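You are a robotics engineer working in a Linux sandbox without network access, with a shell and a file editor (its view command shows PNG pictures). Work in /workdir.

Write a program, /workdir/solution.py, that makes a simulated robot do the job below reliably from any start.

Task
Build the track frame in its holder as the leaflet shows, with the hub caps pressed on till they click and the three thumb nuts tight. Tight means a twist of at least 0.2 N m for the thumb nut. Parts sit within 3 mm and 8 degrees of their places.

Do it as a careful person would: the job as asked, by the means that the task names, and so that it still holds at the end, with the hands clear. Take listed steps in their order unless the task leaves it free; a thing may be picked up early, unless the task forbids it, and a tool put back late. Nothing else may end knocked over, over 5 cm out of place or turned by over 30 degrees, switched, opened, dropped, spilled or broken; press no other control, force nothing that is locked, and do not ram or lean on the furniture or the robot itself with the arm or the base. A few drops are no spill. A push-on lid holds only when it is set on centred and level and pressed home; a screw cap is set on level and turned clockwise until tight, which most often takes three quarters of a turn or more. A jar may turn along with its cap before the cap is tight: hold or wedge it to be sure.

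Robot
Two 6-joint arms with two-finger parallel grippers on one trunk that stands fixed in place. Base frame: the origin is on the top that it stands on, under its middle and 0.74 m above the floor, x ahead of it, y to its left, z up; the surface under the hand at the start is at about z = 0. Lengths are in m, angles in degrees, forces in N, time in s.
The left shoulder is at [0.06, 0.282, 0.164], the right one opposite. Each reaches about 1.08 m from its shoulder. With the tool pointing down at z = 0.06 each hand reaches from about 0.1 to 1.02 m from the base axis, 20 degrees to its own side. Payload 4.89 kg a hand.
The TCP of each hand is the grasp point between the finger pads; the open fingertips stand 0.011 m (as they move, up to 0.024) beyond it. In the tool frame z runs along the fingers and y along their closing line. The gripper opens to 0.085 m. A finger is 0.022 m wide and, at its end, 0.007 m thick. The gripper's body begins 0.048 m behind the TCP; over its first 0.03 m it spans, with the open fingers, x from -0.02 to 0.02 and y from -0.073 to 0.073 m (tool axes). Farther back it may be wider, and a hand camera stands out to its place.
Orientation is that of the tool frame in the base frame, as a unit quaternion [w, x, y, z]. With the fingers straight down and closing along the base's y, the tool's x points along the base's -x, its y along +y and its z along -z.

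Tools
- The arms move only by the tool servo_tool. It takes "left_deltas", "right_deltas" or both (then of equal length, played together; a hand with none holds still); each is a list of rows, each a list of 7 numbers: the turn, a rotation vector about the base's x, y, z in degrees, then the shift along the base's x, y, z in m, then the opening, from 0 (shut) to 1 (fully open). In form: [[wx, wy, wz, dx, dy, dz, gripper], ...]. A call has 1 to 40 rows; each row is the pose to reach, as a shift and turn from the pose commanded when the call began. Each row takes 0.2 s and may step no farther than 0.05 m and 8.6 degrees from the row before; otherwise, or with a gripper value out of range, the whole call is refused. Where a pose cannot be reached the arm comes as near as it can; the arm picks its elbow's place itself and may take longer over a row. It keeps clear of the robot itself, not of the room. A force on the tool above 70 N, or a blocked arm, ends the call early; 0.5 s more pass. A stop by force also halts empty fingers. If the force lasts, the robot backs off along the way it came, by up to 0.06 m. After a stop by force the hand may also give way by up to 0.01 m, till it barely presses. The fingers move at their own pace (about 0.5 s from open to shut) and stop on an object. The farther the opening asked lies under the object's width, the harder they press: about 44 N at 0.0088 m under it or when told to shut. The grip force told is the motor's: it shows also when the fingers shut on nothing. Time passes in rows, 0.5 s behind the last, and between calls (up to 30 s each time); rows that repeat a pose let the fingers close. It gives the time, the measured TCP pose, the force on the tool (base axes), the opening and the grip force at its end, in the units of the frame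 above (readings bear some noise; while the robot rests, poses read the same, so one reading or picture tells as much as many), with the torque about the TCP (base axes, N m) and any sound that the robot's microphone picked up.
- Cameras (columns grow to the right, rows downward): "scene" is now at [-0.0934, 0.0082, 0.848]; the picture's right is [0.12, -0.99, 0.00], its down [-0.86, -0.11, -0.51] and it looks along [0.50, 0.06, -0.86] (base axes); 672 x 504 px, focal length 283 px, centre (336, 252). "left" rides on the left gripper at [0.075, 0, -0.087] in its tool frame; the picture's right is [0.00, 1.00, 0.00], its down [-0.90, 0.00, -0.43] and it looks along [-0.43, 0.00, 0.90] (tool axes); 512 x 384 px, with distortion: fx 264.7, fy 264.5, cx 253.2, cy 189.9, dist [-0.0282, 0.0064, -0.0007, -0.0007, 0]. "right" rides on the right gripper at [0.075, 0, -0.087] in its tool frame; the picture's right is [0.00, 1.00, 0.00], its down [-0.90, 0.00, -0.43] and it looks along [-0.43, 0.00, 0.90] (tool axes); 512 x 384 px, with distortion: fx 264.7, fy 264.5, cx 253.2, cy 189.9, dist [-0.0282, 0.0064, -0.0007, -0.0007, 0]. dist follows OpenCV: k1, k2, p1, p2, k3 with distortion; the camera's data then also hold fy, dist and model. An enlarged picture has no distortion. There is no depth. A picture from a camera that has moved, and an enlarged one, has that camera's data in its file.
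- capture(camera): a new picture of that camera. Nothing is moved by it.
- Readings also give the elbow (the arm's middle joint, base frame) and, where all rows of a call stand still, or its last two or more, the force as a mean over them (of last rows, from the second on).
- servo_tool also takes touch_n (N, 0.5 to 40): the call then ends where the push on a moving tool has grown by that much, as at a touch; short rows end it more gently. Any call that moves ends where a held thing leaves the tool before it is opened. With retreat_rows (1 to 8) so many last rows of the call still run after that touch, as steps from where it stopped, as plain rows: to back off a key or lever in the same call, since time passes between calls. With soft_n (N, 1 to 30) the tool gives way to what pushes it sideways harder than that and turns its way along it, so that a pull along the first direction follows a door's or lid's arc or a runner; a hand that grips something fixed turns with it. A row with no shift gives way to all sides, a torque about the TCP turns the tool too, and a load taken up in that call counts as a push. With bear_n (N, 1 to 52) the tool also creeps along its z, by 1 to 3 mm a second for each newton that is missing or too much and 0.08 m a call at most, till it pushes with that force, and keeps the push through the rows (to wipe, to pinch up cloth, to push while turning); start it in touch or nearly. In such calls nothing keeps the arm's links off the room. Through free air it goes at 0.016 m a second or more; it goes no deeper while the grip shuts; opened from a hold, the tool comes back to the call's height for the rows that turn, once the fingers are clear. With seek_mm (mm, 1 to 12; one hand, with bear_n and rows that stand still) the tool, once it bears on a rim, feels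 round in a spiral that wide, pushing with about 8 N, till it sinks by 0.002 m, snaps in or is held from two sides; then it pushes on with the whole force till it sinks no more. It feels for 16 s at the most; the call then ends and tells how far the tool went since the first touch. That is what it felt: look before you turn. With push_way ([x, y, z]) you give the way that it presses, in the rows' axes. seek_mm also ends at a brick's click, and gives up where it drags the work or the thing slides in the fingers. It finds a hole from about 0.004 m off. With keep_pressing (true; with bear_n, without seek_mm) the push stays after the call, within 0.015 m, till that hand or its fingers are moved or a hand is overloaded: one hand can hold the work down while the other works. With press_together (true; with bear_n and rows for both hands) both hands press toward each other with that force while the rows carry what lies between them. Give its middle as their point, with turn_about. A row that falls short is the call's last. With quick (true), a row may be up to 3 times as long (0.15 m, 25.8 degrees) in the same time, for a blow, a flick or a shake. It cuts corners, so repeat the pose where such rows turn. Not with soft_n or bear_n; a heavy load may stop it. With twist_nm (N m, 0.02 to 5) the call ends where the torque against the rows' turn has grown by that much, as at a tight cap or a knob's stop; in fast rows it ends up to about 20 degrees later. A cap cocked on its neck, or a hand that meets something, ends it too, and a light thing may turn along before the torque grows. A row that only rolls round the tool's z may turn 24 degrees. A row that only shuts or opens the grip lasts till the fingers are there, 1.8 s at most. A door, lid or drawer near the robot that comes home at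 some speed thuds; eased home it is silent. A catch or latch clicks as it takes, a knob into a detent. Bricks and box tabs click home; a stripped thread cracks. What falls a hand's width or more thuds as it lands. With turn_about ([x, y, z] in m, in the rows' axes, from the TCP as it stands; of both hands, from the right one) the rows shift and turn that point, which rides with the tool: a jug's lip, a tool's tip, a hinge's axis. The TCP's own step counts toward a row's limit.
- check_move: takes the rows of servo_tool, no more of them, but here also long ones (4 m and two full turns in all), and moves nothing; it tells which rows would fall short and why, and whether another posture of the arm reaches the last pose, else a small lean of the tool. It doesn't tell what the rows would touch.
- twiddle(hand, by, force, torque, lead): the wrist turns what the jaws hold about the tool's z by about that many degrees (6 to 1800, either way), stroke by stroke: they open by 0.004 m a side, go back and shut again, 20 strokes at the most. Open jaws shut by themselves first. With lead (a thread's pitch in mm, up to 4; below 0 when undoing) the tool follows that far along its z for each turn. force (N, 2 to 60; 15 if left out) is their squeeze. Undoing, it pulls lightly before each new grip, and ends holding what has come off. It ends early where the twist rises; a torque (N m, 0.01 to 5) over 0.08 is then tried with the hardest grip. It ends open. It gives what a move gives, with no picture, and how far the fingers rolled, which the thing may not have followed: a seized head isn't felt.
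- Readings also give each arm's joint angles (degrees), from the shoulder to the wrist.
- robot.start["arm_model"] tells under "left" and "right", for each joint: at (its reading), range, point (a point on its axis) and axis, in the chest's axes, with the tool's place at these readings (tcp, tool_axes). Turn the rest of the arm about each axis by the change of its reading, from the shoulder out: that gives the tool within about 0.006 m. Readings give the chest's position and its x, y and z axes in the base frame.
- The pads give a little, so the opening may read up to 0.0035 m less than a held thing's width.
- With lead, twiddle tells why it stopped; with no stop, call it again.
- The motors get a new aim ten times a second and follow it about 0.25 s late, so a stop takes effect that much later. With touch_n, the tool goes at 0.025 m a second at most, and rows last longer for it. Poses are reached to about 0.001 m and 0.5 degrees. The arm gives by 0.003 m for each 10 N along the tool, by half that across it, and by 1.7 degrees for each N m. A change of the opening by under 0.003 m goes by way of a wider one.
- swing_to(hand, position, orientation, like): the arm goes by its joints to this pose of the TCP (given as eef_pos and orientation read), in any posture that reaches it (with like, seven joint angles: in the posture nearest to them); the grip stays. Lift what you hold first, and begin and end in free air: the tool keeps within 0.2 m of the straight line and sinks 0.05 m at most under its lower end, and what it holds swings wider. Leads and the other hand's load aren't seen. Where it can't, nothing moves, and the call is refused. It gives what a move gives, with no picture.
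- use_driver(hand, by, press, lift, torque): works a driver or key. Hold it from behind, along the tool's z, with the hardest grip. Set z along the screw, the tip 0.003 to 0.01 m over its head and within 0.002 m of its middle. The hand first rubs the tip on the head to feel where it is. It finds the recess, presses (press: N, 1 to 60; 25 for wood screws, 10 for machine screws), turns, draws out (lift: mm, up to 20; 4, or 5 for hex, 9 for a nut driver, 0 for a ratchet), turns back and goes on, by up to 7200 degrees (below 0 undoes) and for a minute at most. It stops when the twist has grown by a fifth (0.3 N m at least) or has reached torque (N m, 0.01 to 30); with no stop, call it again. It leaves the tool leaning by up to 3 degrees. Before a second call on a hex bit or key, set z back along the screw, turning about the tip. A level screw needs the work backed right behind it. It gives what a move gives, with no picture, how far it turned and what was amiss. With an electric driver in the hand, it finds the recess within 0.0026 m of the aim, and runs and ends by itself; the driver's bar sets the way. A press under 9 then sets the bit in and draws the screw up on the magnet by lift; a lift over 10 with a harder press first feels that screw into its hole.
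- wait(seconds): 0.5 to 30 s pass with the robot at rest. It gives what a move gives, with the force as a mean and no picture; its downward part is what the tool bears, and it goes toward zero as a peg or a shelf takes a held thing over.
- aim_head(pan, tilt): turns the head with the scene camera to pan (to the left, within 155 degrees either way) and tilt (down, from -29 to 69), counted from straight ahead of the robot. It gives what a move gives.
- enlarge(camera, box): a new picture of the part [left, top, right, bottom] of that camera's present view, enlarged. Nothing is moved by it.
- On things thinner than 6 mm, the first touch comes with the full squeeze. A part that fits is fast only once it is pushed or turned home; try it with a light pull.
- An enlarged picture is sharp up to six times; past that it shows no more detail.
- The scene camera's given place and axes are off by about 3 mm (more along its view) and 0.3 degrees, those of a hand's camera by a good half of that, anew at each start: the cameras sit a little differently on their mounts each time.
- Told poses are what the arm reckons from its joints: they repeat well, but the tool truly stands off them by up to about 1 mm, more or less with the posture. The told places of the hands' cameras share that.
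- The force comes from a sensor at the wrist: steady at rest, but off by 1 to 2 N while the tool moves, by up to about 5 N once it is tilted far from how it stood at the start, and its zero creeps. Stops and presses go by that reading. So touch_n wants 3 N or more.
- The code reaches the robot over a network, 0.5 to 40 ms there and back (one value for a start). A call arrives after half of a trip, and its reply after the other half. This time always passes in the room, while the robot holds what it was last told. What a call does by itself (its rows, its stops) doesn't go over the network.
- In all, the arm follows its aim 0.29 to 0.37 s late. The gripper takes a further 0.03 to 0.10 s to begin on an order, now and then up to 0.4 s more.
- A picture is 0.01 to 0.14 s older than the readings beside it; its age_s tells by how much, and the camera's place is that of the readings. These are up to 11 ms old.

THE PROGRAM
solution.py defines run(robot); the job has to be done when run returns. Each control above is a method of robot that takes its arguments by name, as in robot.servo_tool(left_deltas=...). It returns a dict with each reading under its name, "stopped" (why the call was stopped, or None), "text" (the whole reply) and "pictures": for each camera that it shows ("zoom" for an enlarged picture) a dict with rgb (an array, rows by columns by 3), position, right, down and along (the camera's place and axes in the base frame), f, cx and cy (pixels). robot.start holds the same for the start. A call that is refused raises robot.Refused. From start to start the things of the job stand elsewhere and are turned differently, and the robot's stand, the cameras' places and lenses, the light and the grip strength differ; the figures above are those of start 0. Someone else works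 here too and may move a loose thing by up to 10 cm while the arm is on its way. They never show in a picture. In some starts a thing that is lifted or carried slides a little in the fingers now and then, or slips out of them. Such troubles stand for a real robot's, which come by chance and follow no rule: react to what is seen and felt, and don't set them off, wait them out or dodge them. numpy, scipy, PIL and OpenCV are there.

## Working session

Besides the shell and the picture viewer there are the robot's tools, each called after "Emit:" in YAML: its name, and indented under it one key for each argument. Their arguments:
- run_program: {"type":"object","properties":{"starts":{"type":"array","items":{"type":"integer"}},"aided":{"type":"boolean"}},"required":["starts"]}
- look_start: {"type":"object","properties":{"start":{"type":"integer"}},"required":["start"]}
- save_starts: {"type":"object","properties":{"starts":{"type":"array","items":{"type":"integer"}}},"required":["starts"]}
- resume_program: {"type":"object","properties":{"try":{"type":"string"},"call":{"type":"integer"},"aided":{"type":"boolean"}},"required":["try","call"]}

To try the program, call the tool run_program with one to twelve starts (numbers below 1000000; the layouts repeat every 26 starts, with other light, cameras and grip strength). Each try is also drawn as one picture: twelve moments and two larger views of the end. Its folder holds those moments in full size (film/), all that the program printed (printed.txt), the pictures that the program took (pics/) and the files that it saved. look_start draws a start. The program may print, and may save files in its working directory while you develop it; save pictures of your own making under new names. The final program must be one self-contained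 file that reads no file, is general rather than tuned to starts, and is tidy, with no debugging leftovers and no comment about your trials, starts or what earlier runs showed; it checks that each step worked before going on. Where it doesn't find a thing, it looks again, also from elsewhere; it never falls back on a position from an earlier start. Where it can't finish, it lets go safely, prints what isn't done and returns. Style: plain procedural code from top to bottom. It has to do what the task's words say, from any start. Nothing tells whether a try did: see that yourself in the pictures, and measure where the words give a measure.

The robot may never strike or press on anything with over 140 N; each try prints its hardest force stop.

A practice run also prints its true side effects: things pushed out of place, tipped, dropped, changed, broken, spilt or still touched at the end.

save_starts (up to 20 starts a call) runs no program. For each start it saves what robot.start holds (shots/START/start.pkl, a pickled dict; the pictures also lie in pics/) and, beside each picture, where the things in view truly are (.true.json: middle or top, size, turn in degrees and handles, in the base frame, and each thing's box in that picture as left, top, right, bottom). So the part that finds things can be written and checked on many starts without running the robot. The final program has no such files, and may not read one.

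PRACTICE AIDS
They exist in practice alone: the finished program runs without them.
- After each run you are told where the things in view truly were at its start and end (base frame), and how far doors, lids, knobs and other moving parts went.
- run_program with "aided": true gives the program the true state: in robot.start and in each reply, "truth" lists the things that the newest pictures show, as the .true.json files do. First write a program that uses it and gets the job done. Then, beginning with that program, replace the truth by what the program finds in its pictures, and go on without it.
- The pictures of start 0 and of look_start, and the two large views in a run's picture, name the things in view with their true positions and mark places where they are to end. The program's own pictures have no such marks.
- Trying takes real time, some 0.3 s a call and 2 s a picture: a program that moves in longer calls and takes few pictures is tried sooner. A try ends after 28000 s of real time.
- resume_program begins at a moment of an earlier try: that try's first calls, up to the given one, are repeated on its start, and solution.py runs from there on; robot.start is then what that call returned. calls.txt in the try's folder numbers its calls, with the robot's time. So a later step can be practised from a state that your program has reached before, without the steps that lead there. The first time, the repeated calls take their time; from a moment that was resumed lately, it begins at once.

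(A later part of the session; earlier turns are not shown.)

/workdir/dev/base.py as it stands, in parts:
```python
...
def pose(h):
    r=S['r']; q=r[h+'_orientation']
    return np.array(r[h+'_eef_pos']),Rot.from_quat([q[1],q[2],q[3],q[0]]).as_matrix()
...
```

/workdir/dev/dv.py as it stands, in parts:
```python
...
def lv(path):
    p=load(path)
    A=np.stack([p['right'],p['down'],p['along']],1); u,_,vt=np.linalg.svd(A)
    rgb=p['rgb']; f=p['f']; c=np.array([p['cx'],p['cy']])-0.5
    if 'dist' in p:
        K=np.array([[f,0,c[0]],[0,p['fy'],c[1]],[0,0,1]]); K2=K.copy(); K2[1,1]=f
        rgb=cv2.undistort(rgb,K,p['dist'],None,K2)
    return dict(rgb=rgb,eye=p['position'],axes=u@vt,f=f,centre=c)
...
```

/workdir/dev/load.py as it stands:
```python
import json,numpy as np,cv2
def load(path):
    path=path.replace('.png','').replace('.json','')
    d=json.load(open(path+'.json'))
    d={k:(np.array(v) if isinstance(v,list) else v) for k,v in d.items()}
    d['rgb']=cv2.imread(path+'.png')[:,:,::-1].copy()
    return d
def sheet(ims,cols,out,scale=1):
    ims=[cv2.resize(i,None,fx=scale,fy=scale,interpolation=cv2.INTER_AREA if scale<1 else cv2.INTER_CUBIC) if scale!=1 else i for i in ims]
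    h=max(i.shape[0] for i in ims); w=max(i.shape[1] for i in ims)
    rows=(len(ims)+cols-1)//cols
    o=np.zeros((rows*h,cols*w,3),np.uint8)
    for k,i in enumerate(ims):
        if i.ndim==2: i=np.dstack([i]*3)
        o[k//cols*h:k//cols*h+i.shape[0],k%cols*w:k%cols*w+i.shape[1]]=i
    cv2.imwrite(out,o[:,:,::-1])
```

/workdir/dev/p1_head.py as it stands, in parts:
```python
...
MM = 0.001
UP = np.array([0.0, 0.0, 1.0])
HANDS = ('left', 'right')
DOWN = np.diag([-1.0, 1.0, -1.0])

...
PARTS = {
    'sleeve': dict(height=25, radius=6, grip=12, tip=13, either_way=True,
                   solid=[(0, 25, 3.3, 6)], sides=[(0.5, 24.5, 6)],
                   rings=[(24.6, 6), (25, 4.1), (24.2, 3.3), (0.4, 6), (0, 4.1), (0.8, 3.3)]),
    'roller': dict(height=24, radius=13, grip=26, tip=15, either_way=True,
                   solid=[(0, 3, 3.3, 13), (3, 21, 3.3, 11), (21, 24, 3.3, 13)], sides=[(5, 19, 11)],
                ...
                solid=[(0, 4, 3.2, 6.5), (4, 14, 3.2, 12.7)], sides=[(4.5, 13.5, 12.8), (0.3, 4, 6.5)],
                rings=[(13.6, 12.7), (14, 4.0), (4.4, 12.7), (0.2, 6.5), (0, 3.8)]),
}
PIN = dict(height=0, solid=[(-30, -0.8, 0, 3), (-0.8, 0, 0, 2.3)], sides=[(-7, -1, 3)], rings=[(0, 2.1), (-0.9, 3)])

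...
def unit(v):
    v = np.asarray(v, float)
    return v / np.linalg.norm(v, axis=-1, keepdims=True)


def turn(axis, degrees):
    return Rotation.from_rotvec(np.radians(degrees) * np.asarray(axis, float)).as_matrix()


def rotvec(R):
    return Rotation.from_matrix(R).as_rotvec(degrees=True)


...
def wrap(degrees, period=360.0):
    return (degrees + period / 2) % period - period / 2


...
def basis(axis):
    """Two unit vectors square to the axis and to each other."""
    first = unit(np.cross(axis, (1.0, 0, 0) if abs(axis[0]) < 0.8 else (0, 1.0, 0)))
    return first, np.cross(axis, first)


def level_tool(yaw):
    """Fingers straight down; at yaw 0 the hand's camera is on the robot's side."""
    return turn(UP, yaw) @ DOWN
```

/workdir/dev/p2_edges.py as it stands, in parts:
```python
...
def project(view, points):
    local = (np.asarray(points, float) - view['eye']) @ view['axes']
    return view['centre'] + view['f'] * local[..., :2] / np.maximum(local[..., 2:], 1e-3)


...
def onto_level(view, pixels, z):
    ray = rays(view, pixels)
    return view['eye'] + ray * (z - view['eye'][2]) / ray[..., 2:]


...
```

View /tmp/a.png

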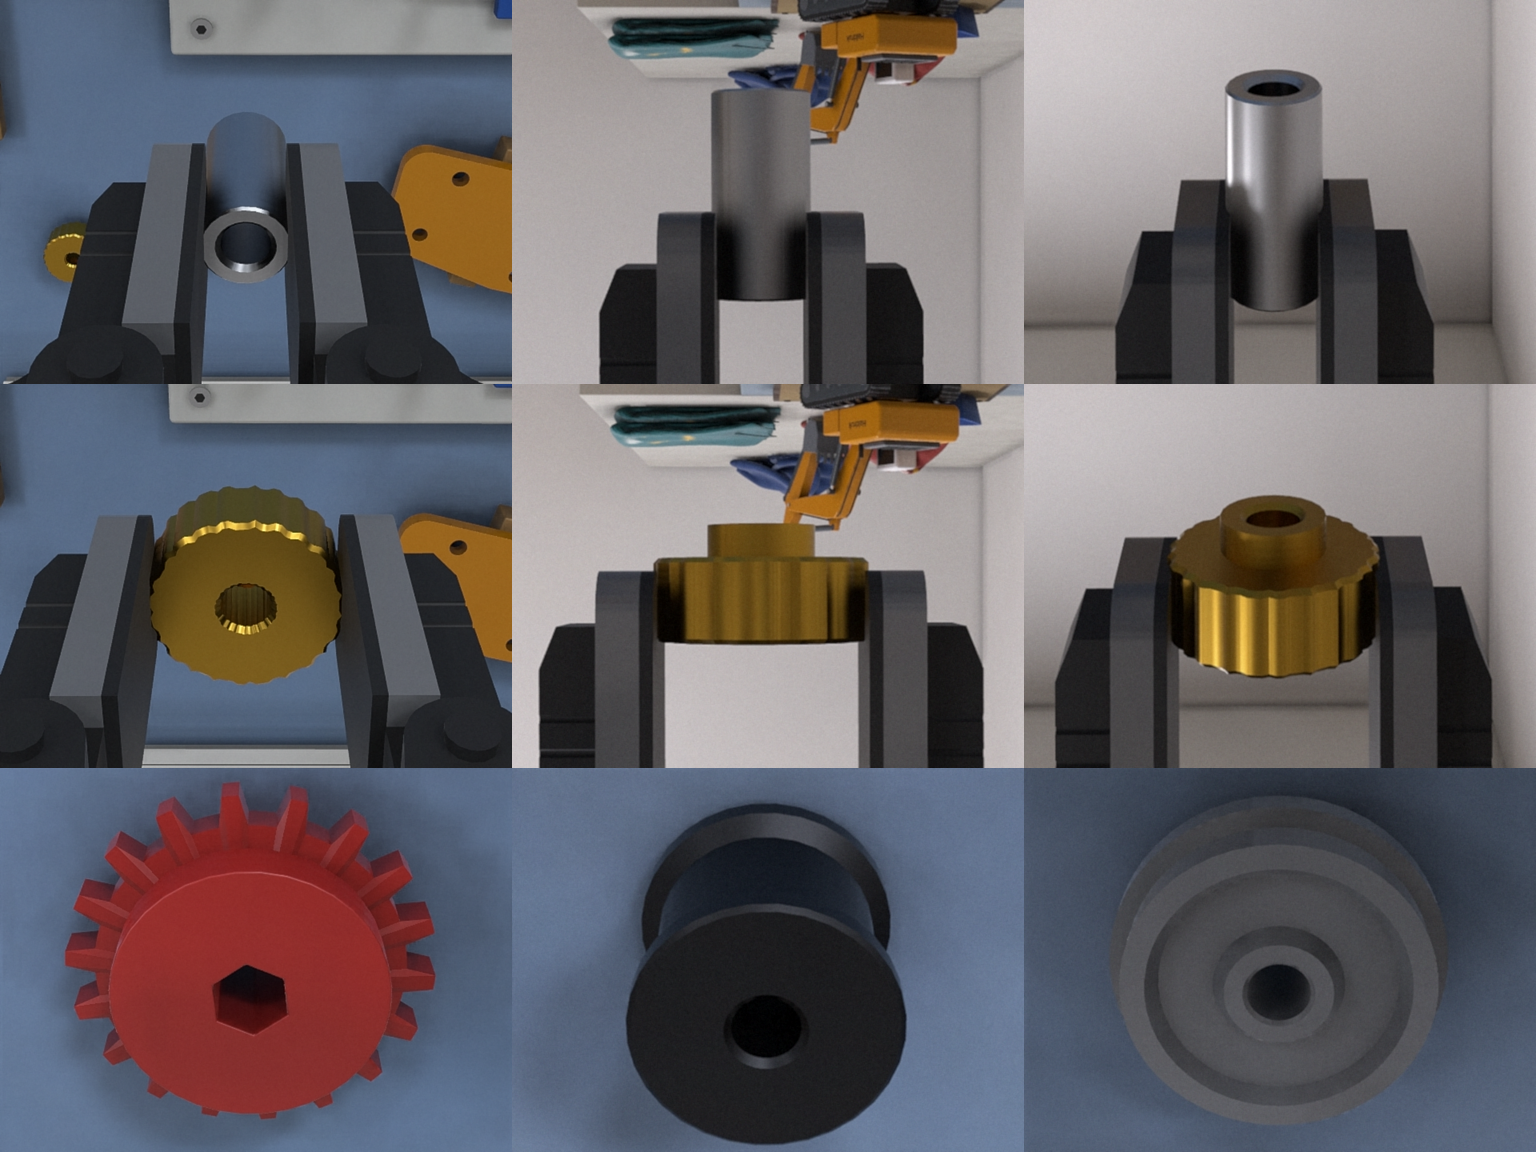

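```bash
cd /workdir/dev; python3 - <<'E'
s=open('p1_head.py').read()
i=s.index('def level_tool')
s=s[:i]+'''def tool_axes(yaw, tilt):
    """Fingers down, leant by tilt about their closing line; at yaw 0 the camera is on the robot's side."""
    return Rotation.from_euler('ZY', np.stack([yaw, tilt], -1), degrees=True).as_matrix() @ DOWN


def box_between(low, high):
    """A box is (middle, axes, half sizes); this one is given by two corners in mm."""
    low, high = np.array(low, float) * MM, np.array(high, float) * MM
    return (low + high) / 2, np.eye(3), np.abs(high - low) / 2


def placed(box, origin, axes):
    return origin + axes @ box[0], axes @ box[1], box[2]
'''
s=s.replace("HANDS = ('left', 'right')\n","SIDE = {'left': 1, 'right': -1}\nOTHER = {'left': 'right', 'right': 'left'}\n")
open('p1_head.py','w').write(s)
E
cat > p3_arm.py <<'E'

# ---------------------------------------------------------------- the robot's shape
# A pose is (x, y, z, yaw, tilt) of the TCP. A link is (one end, the other end, radius).

UPPER_ARM, FOREARM, SHOULDER_Z, WRIST_ASIDE, WRIST_AHEAD, WRIST_TO_TCP = 0.425, 0.392, 0.164, 0.1337, 0.1, 0.242
FULL_GAP = 0.085


def base_of(hand):
    return np.array([0.06, 0.42 * SIDE[hand], 0.0])


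def tip_beyond(gap):
    """How far the fingertips stand beyond the TCP at this opening."""
    return float(np.interp(gap, (0, 0.012, 0.03, 0.045, 0.06, 0.085), (23.8, 24.2, 23.4, 21.7, 18.9, 11.0))) * MM


def finger_boxes(gap):
    tip, half = tip_beyond(gap) / MM, gap / 2 / MM
    return [box_between((-width, sign * (half + inner), tip - high), (width, sign * (half + outer), tip - low))
            for width, inner, outer, low, high in ((11, 0, 7, 0, 38), (11, 7, 14, 7, 40), (19, 2, 31, 37, 60))
            for sign in (-1, 1)]


def palm_boxes():
    return [box_between((-20, -73, -100), (20, 73, -35)), box_between((-55, -42, -150), (38, 42, -78)),
            box_between((38, -16, -122), (98, 16, -82))]


def surface_points(box, spacing):
    middle, axes, half = box
    grid = np.stack(np.meshgrid(*[np.linspace(-h, h, int(np.ceil(2 * h / spacing)) + 1) for h in half]), -1).reshape(-1, 3)
    return middle + grid[(np.abs(grid) > half - 1e-9).any(1)] @ axes.T


def tool_points(gap):
    """Points on the gripper in its own frame, and the room that each needs."""
    groups = [surface_points(box, spacing) for box, spacing
              in zip(finger_boxes(gap) + palm_boxes(), (0.0075, 0.0075, 0.011, 0.011, 0.02, 0.02, 0.034, 0.047, 0.032))]
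    room = np.repeat(np.array((0, 0, 0, 0, 2, 2, 5, 6, 6)) * MM, [len(g) for g in groups])
    return np.vstack(groups), room


def posture(hand, poses):
    """The arm's links, its heading, its last joint's angle and whether it reaches, for each of the poses."""
    side, base = SIDE[hand], base_of(hand)
    axes = tool_axes(poses[:, 3], poses[:, 4])
    wrist = poses[:, :3] - WRIST_TO_TCP * axes[:, :, 2]
    out = wrist - base
    ahead = np.sqrt(np.maximum(out[:, 0] ** 2 + out[:, 1] ** 2 - WRIST_ASIDE ** 2, 1e-6))
    facing = np.arctan2(out[:, 1], out[:, 0]) + side * np.arctan2(WRIST_ASIDE, ahead)
    forward = np.stack([np.cos(facing), np.sin(facing), 0 * facing], 1)
    inward = side * np.cross(forward, UP)
    spur = side * unit(np.cross(inward, axes[:, :, 2]))
    knee = wrist - WRIST_AHEAD * spur
    far, high = ((knee - base) * forward).sum(1), knee[:, 2] - SHOULDER_Z
    span = np.hypot(far, high)
    bend = np.arccos(np.clip((span ** 2 - UPPER_ARM ** 2 - FOREARM ** 2) / (2 * UPPER_ARM * FOREARM), -1, 1))
    lean = np.arctan2(far, high) - np.arctan2(FOREARM * np.sin(bend), UPPER_ARM + FOREARM * np.cos(bend))
    shoulder = base + SHOULDER_Z * UP + 0 * forward
    elbow = shoulder + UPPER_ARM * (np.sin(lean)[:, None] * forward + np.cos(lean)[:, None] * UP)
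    roll = np.degrees(np.arctan2((spur * axes[:, :, 1]).sum(1), -(spur * axes[:, :, 0]).sum(1)))
    links = [(base + 0 * forward, shoulder, 0.064), (shoulder, shoulder + 0.15 * inward, 0.064),
             (shoulder + 0.138 * inward, elbow + 0.138 * inward, 0.052), (elbow, elbow + 0.15 * inward, 0.064),
             (elbow, knee - 0.127 * inward, 0.046), (knee - 0.15 * inward, knee, 0.044),
             (knee - 0.02 * spur, wrist, 0.044), (wrist - 0.02 * axes[:, :, 2], wrist + 0.09 * axes[:, :, 2], 0.044)]
    reaches = ((ahead > 0.09) & (np.abs(facing) < np.radians(150)) & (np.abs(roll) < 168) & (lean > np.radians(-60))
               & (bend > np.radians(20)) & (bend < np.radians(160)) & (np.abs((inward * axes[:, :, 2]).sum(1)) < 0.9))
    return dict(links=links, axes=axes, facing=np.degrees(facing), roll=roll, reaches=reaches)


def link_balls(links, count=7):
    """Balls along the links: their middles for each pose, and their radii."""
    shares = np.linspace(0, 1, count)[:, None]
    middles = np.concatenate([a[:, None] + shares * (b - a)[:, None] for a, b, _ in links], 1)
    return middles, np.repeat([radius for _, _, radius in links], count)


def from_link(points, link):
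    a, b, radius = link
    run, offset = (b - a)[:, None], points - a[:, None]
    share = np.clip((offset * run).sum(-1) / (run * run).sum(-1), 0, 1)
    return np.linalg.norm(offset - share[..., None] * run, axis=-1) - radius


def from_solid(points, solid):
    """The distance of points from a box, or from a drum (middle, axis, (radius, half height))."""
    middle, axes, half = solid
    local = (points - middle) @ axes
    if len(half) == 2:
        local = np.stack([np.sqrt(np.maximum(((points - middle) ** 2).sum(-1) - local ** 2, 0)), local], -1)
    beyond = np.abs(local) - half
    return np.linalg.norm(np.maximum(beyond, 0), axis=-1) + np.minimum(beyond.max(-1), 0)


def drum(foot, radius, height):
    return np.asarray(foot, float) + UP * height / 2, UP, np.array([radius, height / 2])


def free_room(hand, poses, gap, solids, others, load=None):
    """For each pose the least room (m, at most 0.02) that arm, hand and load have; below 0 they would hit.

    others are the other arm's links; load holds points of the carried part in the tool's frame.
    """
    arm = posture(hand, poses)
    points, need = tool_points(gap)
    if load is not None:
        points, need = np.vstack([points, load]), np.concatenate([need, np.zeros(len(load))])
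    tool = poses[:, None, :3] + points @ arm['axes'].transpose(0, 2, 1)
    balls, radii = link_balls(arm['links'][2:])
    points, need = np.concatenate([tool, balls], 1), np.concatenate([need, radii + 0.012])
    room = np.where(arm['reaches'], 0.02, -1.0)
    room = np.minimum(room, (balls[..., 2] - radii).min(1) - 0.012)
    room = np.minimum(room, (tool[..., 2] - need[:tool.shape[1]]).min(1) * 10)
    near = np.concatenate([tool[:, ::3], balls[:, -21:]], 1)
    near_need = np.concatenate([need[:tool.shape[1]:3], radii[-21:]]) + 0.012
    for link in arm['links'][:3]:
        room = np.minimum(room, (from_link(near, link) - near_need).min(1))
    room = np.minimum(room, from_link(tool[:, ::3], arm['links'][4]).min(1) - 0.02)
    for link in others:
        room = np.minimum(room, (from_link(points[:, ::2], link) - need[::2]).min(1) - 0.025)
    low, high = (points - need[:, None]).min(1), (points + need[:, None]).max(1)
    for solid in solids:
        size = np.linalg.norm(solid[2]) + 0.02
        close = (room > -0.01) & (solid[0] > low - size).all(1) & (solid[0] < high + size).all(1)
        if close.any():
            room[close] = np.minimum(room[close], (from_solid(points[close], solid) - need).min(1))
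    return room
E
cat > /tmp/t1.py <<'E'
import sys; sys.path.insert(0,'/workdir/dev')
from dv import *
import pickle,time
for s in range(6):
    st=pickle.load(open(f'/workdir/shots/{s}/start.pkl','rb'))
    for h in SIDE:
        P=np.array([[*st[h+'_eef_pos'],0,0]]); a=posture(h,P)
        print(h,st[h+'_joint angles'],a['facing'].round(1),a['roll'].round(1),a['links'][4][0].round(3),st[h+'_elbow'],a['reaches'])
print(len(tool_points(.03)[0]))
# near-base feasibility
for h,p in (('left',(.147,.491)),('right',(.151,-.337)),('right',(.019,-.277)),('right',(.125,-.326)),('left',(.181,.442)),('left',(.28,.42)),('left',(.30,.42)),('left',(.32,.42))):
    t=time.time()
    print(h,p)
    for tilt in (-35,-20,0,15,25,35,45,55):
        yaws=np.arange(-180,180,10.); ax=tool_axes(yaws,0*yaws+tilt)
        P=np.c_[np.array([*p,0.014])-ax[:,:,2]*0.024,yaws,0*yaws+tilt]
        r=free_room(h,P,0.04,[],[])
        print('%4d'%tilt,''.join('#' if x>0.01 else '+' if x>0 else '.' for x in r))
    print(time.time()-t)
E
python3 /tmp/t1.py
```

```text
left [0.0, -2.9, 0.0, 92.2, 89.3, 90.0, -0.1] [-0.] [-0.] [[0.039 0.42  0.588]] [0.0389, 0.413, 0.5882] [ True]
right [21.9, 13.1, 0.0, 75.5, 88.6, 90.0, 21.9] [21.9] [21.9] [[ 0.149 -0.384  0.578]] [0.147, -0.378, 0.578] [ True]
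left [-30.6, -9.8, 0.0, 112.0, 102.3, 90.0, -30.6] [30.5] [30.5] [[-0.002  0.383  0.583]] [0.0012, 0.3771, 0.5829] [ True]
right [34.1, 13.5, 0.0, 78.2, 91.7, 90.0, 34.1] [34.1] [34.1] [[ 0.142 -0.365  0.577]] [0.1378, -0.3589, 0.577] [ True]
left [-34.2, -3.9, 0.0, 93.4, 89.5, 90.0, -34.2] [34.2] [34.2] [[0.036 0.404 0.588]] [0.04, 0.398, 0.5879] [ True]
right [37.8, 18.7, 0.0, 81.2, 99.9, 90.0, 37.8] [37.8] [37.8] [[ 0.168 -0.336  0.566]] [0.1631, -0.3311, 0.5671] [ True]
left [5.2, 13.5, 0.0, 88.0, 101.6, 90.0, 5.2] [-5.3] [-5.3] [[0.159 0.411 0.577]] [0.1578, 0.404, 0.577] [ True]
right [5.4, -4.3, 0.0, 94.1, 89.9, 90.0, 5.5] [5.5] [5.5] [[ 0.029 -0.423  0.588]] [0.028, -0.4159, 0.588] [ True]
left [-0.8, 12.6, 0.0, 88.5, 101.2, 89.8, -0.7] [0.7] [0.7] [[0.153 0.421 0.579]] [0.1532, 0.414, 0.5789] [ True]
right [3.4, 17.0, 0.0, 80.0, 97.0, 90.0, 3.4] [3.4] [3.4] [[ 0.184 -0.413  0.57 ]] [0.184, -0.4061, 0.57] [ True]
left [21.4, 12.5, 0.0, 77.6, 90.0, 90.0, 21.4] [-21.4] [-21.4] [[0.145 0.387 0.579]] [0.1429, 0.3798, 0.579] [ True]
right [-22.9, -11.3, 0.0, 105.3, 94.0, 90.0, -22.9] [-22.9] [-22.9] [[-0.016 -0.388  0.581]] [-0.014, -0.3812, 0.581] [ True]
318
left (0.147, 0.491)
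 -35 ########+..........................#
 -20 ....................................
   0 ....................................
  15 ....................................
  25 ....................................
  35 .................+#####++...........
  45 ................++#########+........
  55 .................+##########+.......
0.024816036224365234
right (0.151, -0.337)
 -35 .+#########.........................
 -20 ....................................
   0 ....................................
  15 ....................................
  25 ........................++..........
  35 ...................+########+.......
  45 .................##########++.......
  55 ...............############+........
0.02500605583190918
right (0.019, -0.277)
 -35 .........#########..................
 -20 ........+++####.....................
   0 ....................................
  15 ....................................
  25 ..........................++######..
  35 .......................+###########+
  45 ......................###########+++
  55 ....................+############+..
0.024719953536987305
right (0.125, -0.326)
 -35 ...++######+........................
 -20 ....................................
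   0 ....................................
  15 ....................................
  25 ....................................
  35 .....................++######+......
  45 ..................+#########+++.....
  55 .................+##########++......
0.026152610778808594
left (0.181, 0.442)
 -35 #####...........................####
 -20 .+..................................
   0 ....................................
  15 ....................................
  25 ................++..................
  35 ..............########+.............
  45 .............++##########+..........
  55 ..............+###########+.........
0.024884700775146484
left (0.28, 0.42)
 -35 ##.....###.................#########
 -20 ##....###+..................########
   0 ....................................
  15 ...........##################.......
  25 ..........#################++.......
  35 .........##++###############+.......
  45 ............++##############+.......
  55 .............+###############.......
0.026624679565429688
left (0.3, 0.42)
 -35 #......####................#########
 -20 ##....######...............#########
   0 ###..###############################
  15 .........#####################......
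  25 .........#####################......
  35 .........##++#################......
  45 ........#...++###############+......
  55 ..............################......
0.026891231536865234
left (0.32, 0.42)
 -35 #.....######..............##########
 -20 ##...#######..............##########
   0 ##...###############################
  15 ........#######################.....
  25 ........######################......
  35 ........###++#################......
  45 ........#+..++#################.....
  55 ..............################+.....
0.02895331382751465
```

```bash
cd /workdir/dev; cat > /tmp/t2.py <<'E'
import sys; sys.path.insert(0,'/workdir/dev')
from dv import *
v=lv('/workdir/runs/006_start2/pics/003_scene')
print(onto_level(v,[[281,213.5],[395,210.5]],0.0), onto_level(v,[[270,125],[403,123]],0.265))
def balls(im,view,h,pose,gap,s):
    a=posture(h,np.array([pose]))
    b,r=link_balls(a['links'],12)
    for c,rr in zip(b[0],r):
        d=(c-view['eye'])@view['axes'][:,2]
        if d<0.05: continue
        k=unit(c-view['eye']); e1,e2=basis(k); t=np.linspace(0,2*np.pi,40)[:,None]
        px=project(view,c+rr*(np.cos(t)*e1+np.sin(t)*e2))
        for u,w in ((px+.5)*s).astype(int): cv2.circle(im,(int(u),int(w)),0,(255,0,0),-1)
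    for bx in finger_boxes(gap)+palm_boxes():
        P=surface_points(placed(bx,np.array(pose[:3]),a['axes'][0]),0.004)
        loc=np.abs((P-placed(bx,np.array(pose[:3]),a['axes'][0])[0])@a['axes'][0])
        P=P[(loc>bx[2]-1e-6).sum(1)>=2]; P=P[(P-view['eye'])@view['axes'][:,2]>0.03]
        for u,w in ((project(view,P)+.5)*s).astype(int): cv2.circle(im,(int(u),int(w)),1,(0,255,0),-1)
def ring(im,view,c,r,s,col=(255,255,0)):
    t=np.linspace(0,2*np.pi,80)
    for u,w in ((project(view,np.array(c)+r*np.c_[np.cos(t),np.sin(t),0*t])+.5)*s).astype(int): cv2.circle(im,(int(u),int(w)),1,col,-1)
out=[]
for n,poses,s in (('003_scene',[[.4,.4,.3,0,0],[.4,-.4,.3,0,0]],1.5),('013_left',[[.36,.4,.22,130,0],[.36,-.4,.22,-130,0]],2)):
    v=lv('/workdir/runs/006_start2/pics/'+n)
    im=cv2.resize(v['rgb'],None,fx=s,fy=s,interpolation=cv2.INTER_CUBIC)
    for h,p in zip(SIDE,poses):
        balls(im,v,h,p,.085,s); ring(im,v,base_of(h),.075,s)
    ring(im,v,[0,0,0],.05,s)
    out.append(im)
sheet(out,2,'/tmp/a.png')
E
python3 /tmp/t2.py
```

```text
[[ 0.51569407  0.20589355  0.        ]
 [ 0.53019023 -0.22411797  0.        ]] [[ 0.66660812  0.20862127  0.265     ]
 [ 0.67676364 -0.21364436  0.265     ]]
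```

View /tmp/a.png

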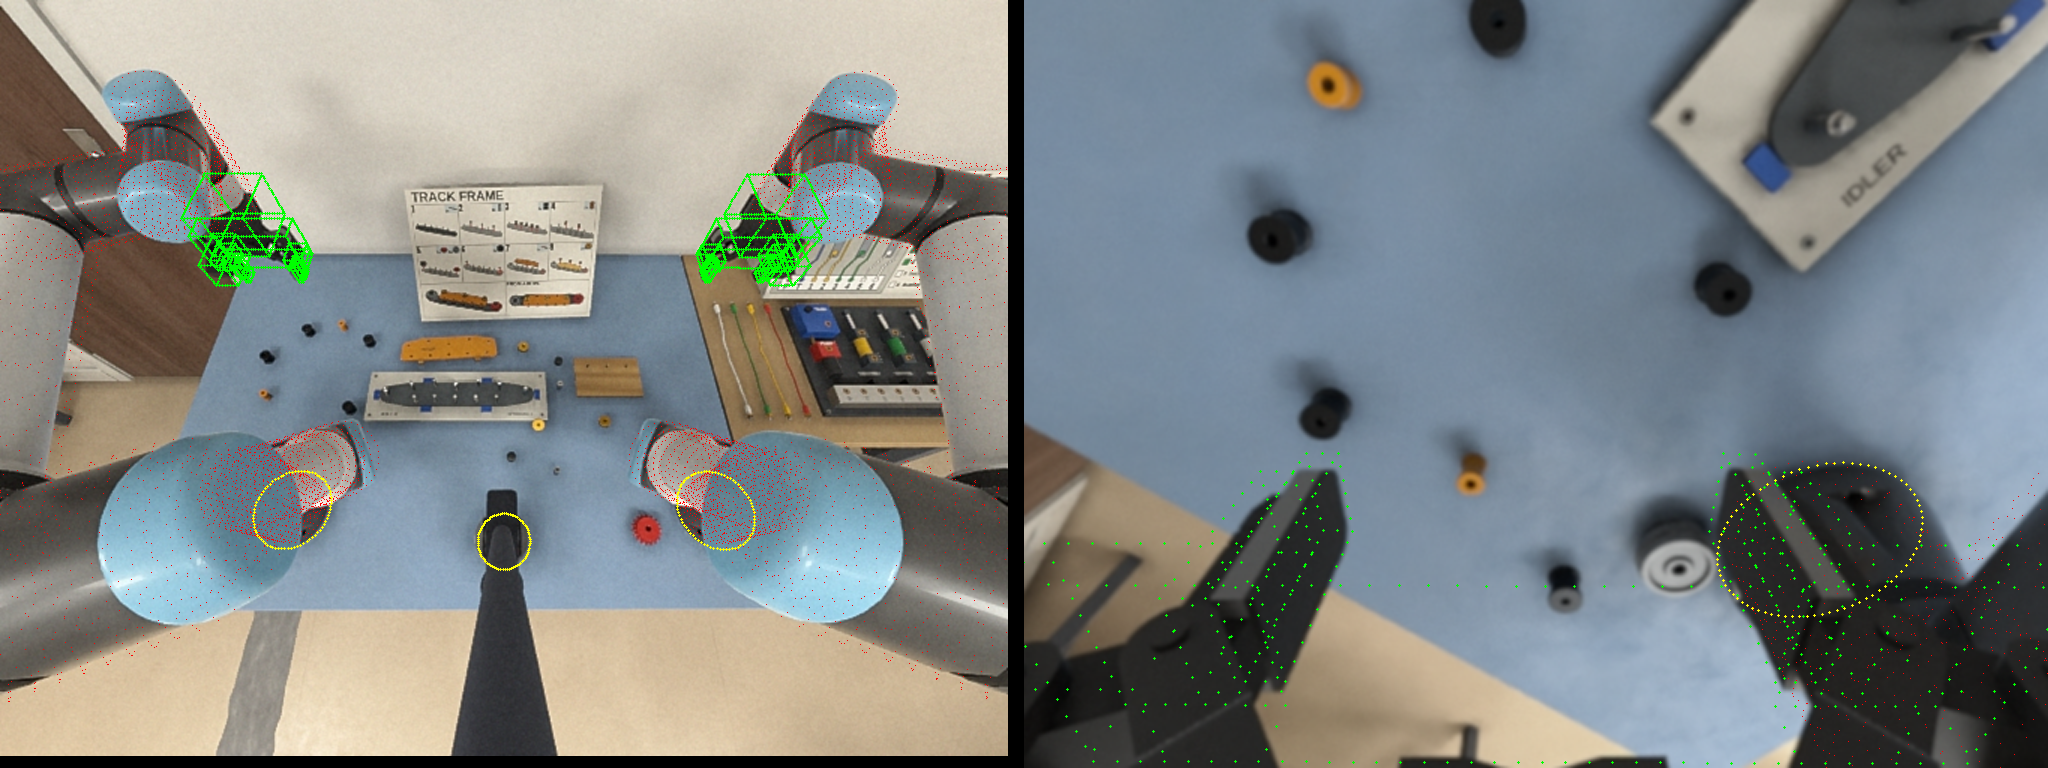

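```bash
cd /workdir/dev; cat > p4_move.py <<'E'

# ---------------------------------------------------------------- moving
# job is a dict with all that is known: the robot and its last reply, for each hand the pose that it is
# told to hold (aim), its opening and its load, and the solids and parts on the table.

def reading(job, hand, name):
    return np.array(job['reply'][f'{hand}_{name}'])


def measured(job, hand):
    w, x, y, z = reading(job, hand, 'orientation')
    return reading(job, hand, 'eef_pos'), Rotation.from_quat([x, y, z, w]).as_matrix()


def aimed(job, hand):
    position, axes = job['aim'][hand]
    return np.array([*position, *Rotation.from_matrix(axes @ DOWN).as_euler('ZYX', degrees=True)[:2]])


def lose_aim(job, hand):
    """After a stop the pose that the arm holds is known from readings alone."""
    job['aim'][hand], job['readings'][hand] = measured(job, hand), 1


def mend_aim(job, hand):
    """Each move in free air lands with its own small error, so the readings are averaged."""
    job['readings'][hand] += 1
    share = 1 / job['readings'][hand]
    (position, axes), (read, read_axes) = job['aim'][hand], measured(job, hand)
    job['aim'][hand] = position + share * (read - position), turn(rotvec(read_axes @ axes.T), share) @ axes


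def drive(job, hand, poses, **options):
    """Plays the poses as rows. Returns why the arm stopped early, or None."""
    for first in range(0, len(poses), 20):
        part = np.array(poses[first:first + 20])
        position, axes = job['aim'][hand]
        goals = tool_axes(part[:, 3], part[:, 4])
        opening = np.full(len(part), min(job['gap'][hand] / FULL_GAP, 1.0))
        rows = np.column_stack([rotvec(goals @ axes.T), part[:, :3] - position, opening])
        job['reply'] = job['robot'].servo_tool(**{hand + '_deltas': rows.tolist()}, **options)
        job['aim'][hand] = part[-1, :3], goals[-1]
        if job['reply']['stopped'] or 'bear_n' in options or 'soft_n' in options:
            lose_aim(job, hand)
        elif np.linalg.norm(measured(job, hand)[0] - part[-1, :3]) > 0.02:
            lose_aim(job, hand)
            return 'fell short'
        if job['reply']['stopped']:
            return job['reply']['stopped']
    return None


def line(start, goal, step=0.045, swing=8.0):
    """Evenly spaced poses after start, up to goal."""
    change = goal - start
    change[3] = wrap(change[3])
    count = np.ceil(max(np.linalg.norm(change[:3]) / step, np.linalg.norm(change[3:]) / swing, 1))
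    return start + np.arange(1, count + 1)[:, None] / count * change


def sweep(hand, start, goal, step=0.045, swing=8.0):
    """Like line, but round the arm's base, and turning the way that the last joint allows."""
    ends, base = np.array([start, goal]), base_of(hand)
    facing = posture(hand, ends)['facing']
    ends[:, 3] = facing + wrap(ends[:, 3] - facing)
    out = ends[:, :3] - base
    ends[:, 0], ends[:, 1] = np.hypot(out[:, 0], out[:, 1]), np.arctan2(out[:, 1], out[:, 0])
    change = ends[1] - ends[0]
    length = np.linalg.norm(change[:3] * (1, ends[:, 0].max(), 1))
    count = np.ceil(max(length / step, np.linalg.norm(change[3:]) / swing, 1))
    poses = ends[0] + np.arange(1, count + 1)[:, None] / count * change
    poses[:, :2] = base[:2] + poses[:, :1] * np.column_stack([np.cos(poses[:, 1]), np.sin(poses[:, 1])])
    return poses


def moved(pose, shift):
    return np.concatenate([pose[..., :3] + shift, pose[..., 3:]], -1)


def backed(pose, distance):
    """The pose drawn back along the fingers."""
    return moved(pose, -distance * tool_axes(pose[..., 3], pose[..., 4])[..., 2])


def raised(pose, level):
    return backed(pose, max(level - pose[2], 0) / np.cos(np.radians(pose[4])))


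def part_solid(part):
    shape = PARTS[part['kind']]
    if part['kind'] == 'plate':
        return part['middle'], turn(UP, part['yaw']), np.array(shape['size']) / 2 * MM
    return part['middle'], part['axis'], np.array([shape['radius'], shape['height'] / 2]) * MM


def arm_links(job, hand):
    """The links of an arm as it stands, with one more for its gripper."""
    pose = aimed(job, hand)[None]
    return posture(hand, pose)['links'] + [(backed(pose, 0.11)[:, :3], backed(pose, 0.04)[:, :3], 0.085)]


def room_at(job, hand, poses, gap=None, without=None):
    """The room at these poses for the hand with its load, or else with the given opening."""
    load = job['load'][hand]
    if gap is None:
        gap = job['gap'][hand] if load is None else load['gap']
    solids = job['solids'] + [part_solid(part) for part in job['parts'] if part is not without and part is not load]
    return free_room(hand, poses, gap, solids, arm_links(job, OTHER[hand]), None if load is None else load['points'])


def route(job, hand, goal):
    """Legs of poses that lead to the goal clear of everything, as low as may be; None if there are none."""
    start = aimed(job, hand)
    needs = np.minimum(room_at(job, hand, np.array([start, goal])) - 0.001, 0.007)
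    chance = np.random.default_rng(0)
    levels = (0.0, 0.06, 0.08, 0.1, 0.125, 0.16, 0.2, 0.26, 0.33)
    for trial in range(250):
        level = levels[trial] if trial < len(levels) else chance.uniform(0.05, 0.12 + trial * 0.001)
        stops = [raised(start, level), raised(goal, level)]
        if trial >= len(levels):
            direct = sweep(hand, *stops)
            via = direct[chance.integers(len(direct))] + chance.normal(size=5) * (0.07, 0.07, 0.03, 25, 8)
            via[2], via[4] = max(via[2], level), via[4] * chance.uniform()
            stops.insert(1, via)
        fine = np.vstack([sweep(hand, a, b, 0.012, 4.0) for a, b in zip(stops, stops[1:])])
        if room_at(job, hand, fine[::4]).min() < 0.007 or room_at(job, hand, fine).min() < 0.007:
            continue
        if (np.abs(np.diff(posture(hand, fine)['roll'])) > 30).any():
            continue
        if all(room_at(job, hand, line(a, b, 0.01)).min() >= need
               for (a, b), need in zip(((start, stops[0]), (stops[-1], goal)), needs)):
            legs = [(start, stops[0])] + list(zip(stops, stops[1:])) + [(stops[-1], goal)]
            return [line(a, b) if k in (0, len(legs) - 1) else sweep(hand, a, b)
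                    for k, (a, b) in enumerate(legs) if np.abs(a - b).max() > 1e-4]
    return None


def travel(job, hand, goal):
    """Takes the hand through free air to the goal. Returns None, or why it is not there."""
    legs = route(job, hand, np.array(goal, float))
    if legs is None:
        return 'no way'
    for leg in legs:
        stopped = drive(job, hand, leg)
        if stopped:
            return stopped
        mend_aim(job, hand)
    return None if np.linalg.norm(measured(job, hand)[0] - goal[:3]) < 0.004 else 'fell short'


def shift(job, hand, by, step=0.045, **options):
    start = aimed(job, hand)
    return drive(job, hand, line(start, moved(start, by), step), **options)


def set_gap(job, hand, gap):
    """Opens or shuts the fingers where the hand stands, and returns the gap that they reach."""
    job['gap'][hand] = gap
    drive(job, hand, [aimed(job, hand)] * 2)
    return float(reading(job, hand, 'finger_gap'))
E
python3 - <<'E'
s=open('/workdir/dev/p1_head.py').read()
s=s.replace("""(0.2, 6.5), (0, 3.8)]),
}""","""(0.2, 6.5), (0, 3.8)]),
    'plate': dict(size=(58, 224, 6), height=6, grip=58, tip=-3),
}""")
open('/workdir/dev/p1_head.py','w').write(s)
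E
cat > e5.py <<'E'

import json
NAMES={'black track roller':'roller','yellow top roller':'top roller','red sprocket':'sprocket','spacer sleeve':'sleeve','thumb nut':'nut','hub cap':'cap','idler wheel':'idler','outer plate':'plate'}
def say(job,h,tag):
    r=job['reply']
    print(tag,'t%.0f'%r['clock'],(np.array(r[h+'_eef_pos'])*1000).round(1),'F',r[h+'_force'],'M',r[h+'_moment'],'g',r[h+'_finger_gap'],r['stopped'],[k for k in r if 'sound' in k or 'heard' in k] and {k:r[k] for k in r if 'sound' in k or 'heard' in k})
def zoom(job,h,P,half):
    p,R=measured(job,h)
    v=dict(eye=p+R@np.array([0.075,0,-0.087]),axes=R@np.array([[0,1.,0],[-0.903,0,-0.43],[-0.43,0,0.903]]).T,f=264.7,centre=np.array([253.2,189.9]))
    u,w=project(v,P); u=np.clip(u,half,512-half); w=np.clip(w,half*.75,384-half*.75)
    return job['robot'].enlarge(camera=h,box=[float(x) for x in (u-half,w-half*.75,u+half,w+half*.75)])
def pick(job,h,part,yaw=None,off=(0,0,0)):
    sh=PARTS[part['kind']]; g=sh['grip']*MM
    z=part['middle'][2]-sh['height']/2*MM+sh['tip']*MM+tip_beyond(g)
    yaws=np.arange(-180,180,10.) if yaw is None else np.array([yaw])
    P=np.column_stack([np.tile([*(part['middle']+off)[:2],z],(len(yaws),1)),yaws,0*yaws])
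    room=np.minimum(room_at(job,h,P,g+.016,part),room_at(job,h,backed(P,.05),g+.016,part))
    k=np.argmax(np.minimum(room,.008)-1e-6*np.abs(yaws)); P=P[k]
    job['gap'][h]=g+.016
    print('pick',part['kind'],P.round(3),room[k].round(4),travel(job,h,backed(P,.05)))
    zoom(job,h,part['middle'],50 if g<.04 else 90)
    drive(job,h,line(aimed(job,h),P,.01))
    gap=set_gap(job,h,0); say(job,h,'shut')
    p,R=measured(job,h)
    part['held']=(part['middle']-p)@R*(1,0,1) if part['kind']!='plate' else (part['middle']-p)@R
    part['gap']=gap; part['yaw_in']=part['yaw']-P[3]
    r=sh.get('radius',29)*MM; t=np.linspace(0,6.28,13)
    part['points']=part['held']+np.c_[r*np.cos(t),r*np.sin(t),0*t+sh['height']/2*MM]
    job['load'][h]=part
    shift(job,h,(0,0,.03),.015); say(job,h,'lifted')
def over(job,h,part,xy,foot,yaw):
    R=tool_axes(yaw,0.); m=np.array([*xy,foot+PARTS[part['kind']]['height']/2*MM])
    return np.array([*(m-R@part['held']),yaw,0])
def let_go(job,h,part,xy,foot):
    set_gap(job,h,part['gap']+.008); say(job,h,'open')
    part['middle']=np.array([*xy,foot+PARTS[part['kind']]['height']/2*MM]); job['load'][h]=None
    shift(job,h,(0,0,.055)); zoom(job,h,part['middle'],70)
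def put(job,h,part,xy,top,seat,yaw,offsets=((0,0),),force=6):
    hov=over(job,h,part,xy,.075,yaw)
    print('travel',travel(job,h,hov)); zoom(job,h,[*xy,.08],90)
    for o in offsets:
        a=over(job,h,part,np.array(xy)+np.array(o)*MM,top+.003,yaw)
        drive(job,h,line(aimed(job,h),a)); mend_aim(job,h)
        f0=reading(job,h,'force')
        b=moved(a,(0,0,seat-top-.003-.003))
        drive(job,h,line(a,b,.003),touch_n=force)
        p,R=measured(job,h)
        foot=p+R@part['held']-UP*PARTS[part['kind']]['height']/2*MM
        print(' off',o,'foot',((foot-[*xy,0])*1000).round(1),'dF',(reading(job,h,'force')-f0).round(1),'M',reading(job,h,'moment'),str(job['reply']['stopped'])[:60])
        if o is not offsets[-1]:
            shift(job,h,(0,0,a[2]-p[2]),.01); mend_aim(job,h)
def run(robot):
    job=dict(robot=robot,reply=robot.start,aim={},readings={},gap={h:.085 for h in SIDE},load={h:None for h in SIDE},solids=[],parts=[])
    for h in SIDE: lose_aim(job,h)
    T={}
    def note(r):
        for t in r['truth']: T[(t['name'],round(t['centre'][0],2),round(t['centre'][1],2))]=t
    note(robot.start)
    PARK={h:np.array([.40,.50*SIDE[h],.28,0,0]) for h in SIDE}
    for h in SIDE: print(travel(job,h,PARK[h]))
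    robot.aim_head(pan=0,tilt=62)
    for v in (-0.32,0.06):
        for u in (-0.77,-0.26,0.25):
            note(robot.enlarge(camera='scene',box=[336+283*u,252+283*v,336+283*(u+.52),252+283*(v+.39)]))
    for h in SIDE: note(robot.capture(camera=h))
    json.dump(list(T.values()),open('truth.json','w'))
    job['parts']=[dict(kind=NAMES[t['name']],middle=np.array(t['centre']),axis=UP,yaw=t['yaw']+(90 if t['name']=='outer plate' else 0)) for t in T.values() if t['name'] in NAMES]
    print(len(job['parts']))
    F=np.array([.355,.05,0])
    lf=[t for t in T.values() if t['name']=='leaflet']; L=np.array(lf[0]['centre'])*(1,1,0) if lf else np.array([.66,-.02,0])
    job['solids']=[drum((0,0,0),.07,.9),(F+(0,0,.009),np.eye(3),np.array([.06,.2,.009])),(L+(0,0,.13),turn((0,1,0),29.4),np.array([.004,.21,.152]))]
    job['solids'][2][0][0]-=.022
    pins={'sleeve':[(10,-95),(10,0),(10,95)],'roller':[(-20,y) for y in (-88,-44,0,44,88)],'top roller':[(20,-48),(20,48)],'idler':[(0,152)],'sprocket':[(0,-152)]}
    pins['cap']=pins['idler']+pins['sprocket']; pins['nut']=pins['sleeve']
    for k in ('sleeve','roller','top roller','cap'):
        for xy in pins[k]: job['solids'].append(drum(F+(xy[0]*MM,xy[1]*MM,0),.003,.06 if k=='sleeve' else .051))
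    # the post from the side
    h='right'
    print(travel(job,h,[.33,-.28,.2,140,35])); robot.capture(camera=h); 
    print(travel(job,h,[.30,-.28,.3,140,55])); robot.capture(camera=h); travel(job,h,PARK[h])
    last=None
    def hand_for(part):
        nonlocal last
        h='left' if part['middle'][1]>0 else 'right'
        if last and last!=h: print('park',travel(job,last,PARK[last]))
        last=h; return h
    def nxt(kind):
        c=[p for p in job['parts'] if p['kind']==kind and not p.get('done')]
        if not c: return None
        c[0]['done']=True; return c[0]
    OFF=[((0,0),),((1,0),(0,1),(2,0),(0,2),(3,0),(0,0)),((0,0),)]
    for kind,top in (('sleeve',.06),('roller',.05),('top roller',.05),('idler',.0515),('sprocket',.0515),('cap',.0515)):
        for n,xy in enumerate(pins[kind]):
            part=nxt(kind)
            if part is None: print('no',kind); continue
            h=hand_for(part); xy=F[:2]+np.array(xy)*MM
            pick(job,h,part)
            yaw=0. if kind in ('sleeve','roller','top roller') else 90.*SIDE[h]*-1
            offs=((1,0),(0,1),(1.6,0),(0,1.6),(2.4,0),(0,0)) if n==0 and kind in ('sleeve','roller','idler') else ((0,0),)
            if kind=='sprocket':
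                for y in yaw+np.arange(0,60,6.):
                    print('yaw',y,'part yaw',(y+part['yaw_in'])%60); put(job,h,part,xy,top,.018,y)
                    if measured(job,h)[0][2]<over(job,h,part,xy,.024,y)[2]: break
                    shift(job,h,(0,0,.03))
            elif kind=='cap':
                put(job,h,part,xy,top,.040,yaw,force=5)
                for f in (8,12,18,25):
                    shift(job,h,(0,0,-.012),.002,touch_n=f/2); say(job,h,'press'); print(job['reply']['text'][-200:].replace('\n','|'))
            else: put(job,h,part,xy,top,.018,yaw,offs)
            let_go(job,h,part,xy,.042 if kind=='cap' else .018)
    part=nxt('plate'); h=hand_for(part)
    pick(job,h,part,part['yaw']+90*-SIDE[h],turn(UP,part['yaw'])@(0,.022*SIDE[h],0))
    put(job,h,part,F[:2],.06,.043,-part['yaw_in'],force=8)
    let_go(job,h,part,F[:2],.043); part['yaw']=0
    for n,xy in enumerate(pins['nut']):
        part=nxt('nut'); h=hand_for(part); xy=F[:2]+np.array(xy)*MM
        pick(job,h,part); put(job,h,part,xy,.06,.049,0.,force=4)
        for k in range(3):
            job['reply']=r=robot.twiddle(hand=h,by=(720,1800,1800)[k],force=15,torque=0.3,lead=1.0); lose_aim(job,h); say(job,h,'twiddle'); print(r['text'][:700].replace('\n','|'))
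            if n==0 and k==0: print(r.keys())
            zoom(job,h,[*xy,.06],70)
        job['load'][h]=None; job['gap'][h]=.036; part['middle']=np.array([*xy,.056]); shift(job,h,(0,0,.05)); zoom(job,h,part['middle'],70)
        break
    for h in SIDE: travel(job,h,PARK[h])
E
cat p[0-9]*_*.py e5.py > ../solution.py; python3 -c "import ast;ast.parse(open('../solution.py').read())"; python3 -c "
import json,glob
for f in glob.glob('/workdir/shots/0/pics/*.true.json'):
    for t in json.load(open(f)) if isinstance(json.load(open(f)),list) else json.load(open(f))['things']:
        if t['name'] in('leaflet','track frame','spacer sleeve'): print(t)
"
```

```text
{'name': 'spacer sleeve', 'centre': [0.415, -0.416, 0.013], 'size': [0.012, 0.012, 0.025], 'yaw': 109.0, 'tilt': 0, 'foot_top_z': [0.0, 0.025]}
{'name': 'spacer sleeve', 'centre': [0.415, -0.416, 0.013], 'size': [0.012, 0.012, 0.025], 'yaw': 109.0, 'tilt': 0, 'foot_top_z': [0.0, 0.025], 'box': [-10, 6, 11, 19]}
{'name': 'spacer sleeve', 'centre': [0.415, -0.416, 0.013], 'size': [0.012, 0.012, 0.025], 'yaw': 109.0, 'tilt': 0, 'foot_top_z': [0.0, 0.025]}
```

```bash
cd /workdir/dev; python3 -c "
from dv import *
v=lv('/workdir/start0/pics/000_scene')
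print(onto_level(v,[[313.5,207],[435,219]],0.0), onto_level(v,[[314,122],[446,131]],0.265))
"; grep -n "leaflet" ../runs/00[3-8]_start0/printed.txt | head -3 | cut -c1-300
```

```text
[[ 5.85282567e-01  1.76511325e-01 -1.11022302e-16]
 [ 5.84267371e-01 -2.81235532e-01  0.00000000e+00]] [[ 0.72263341  0.17931553  0.265     ]
 [ 0.72920275 -0.24424058  0.265     ]]
```

```bash
cd /workdir/dev; sed -i 's/np.array(\[.66,-.02,0\])/np.array([.677,-.033,0])/' e5.py; cat p[0-9]*_*.py e5.py > ../solution.py
```

```text
(no output)
```

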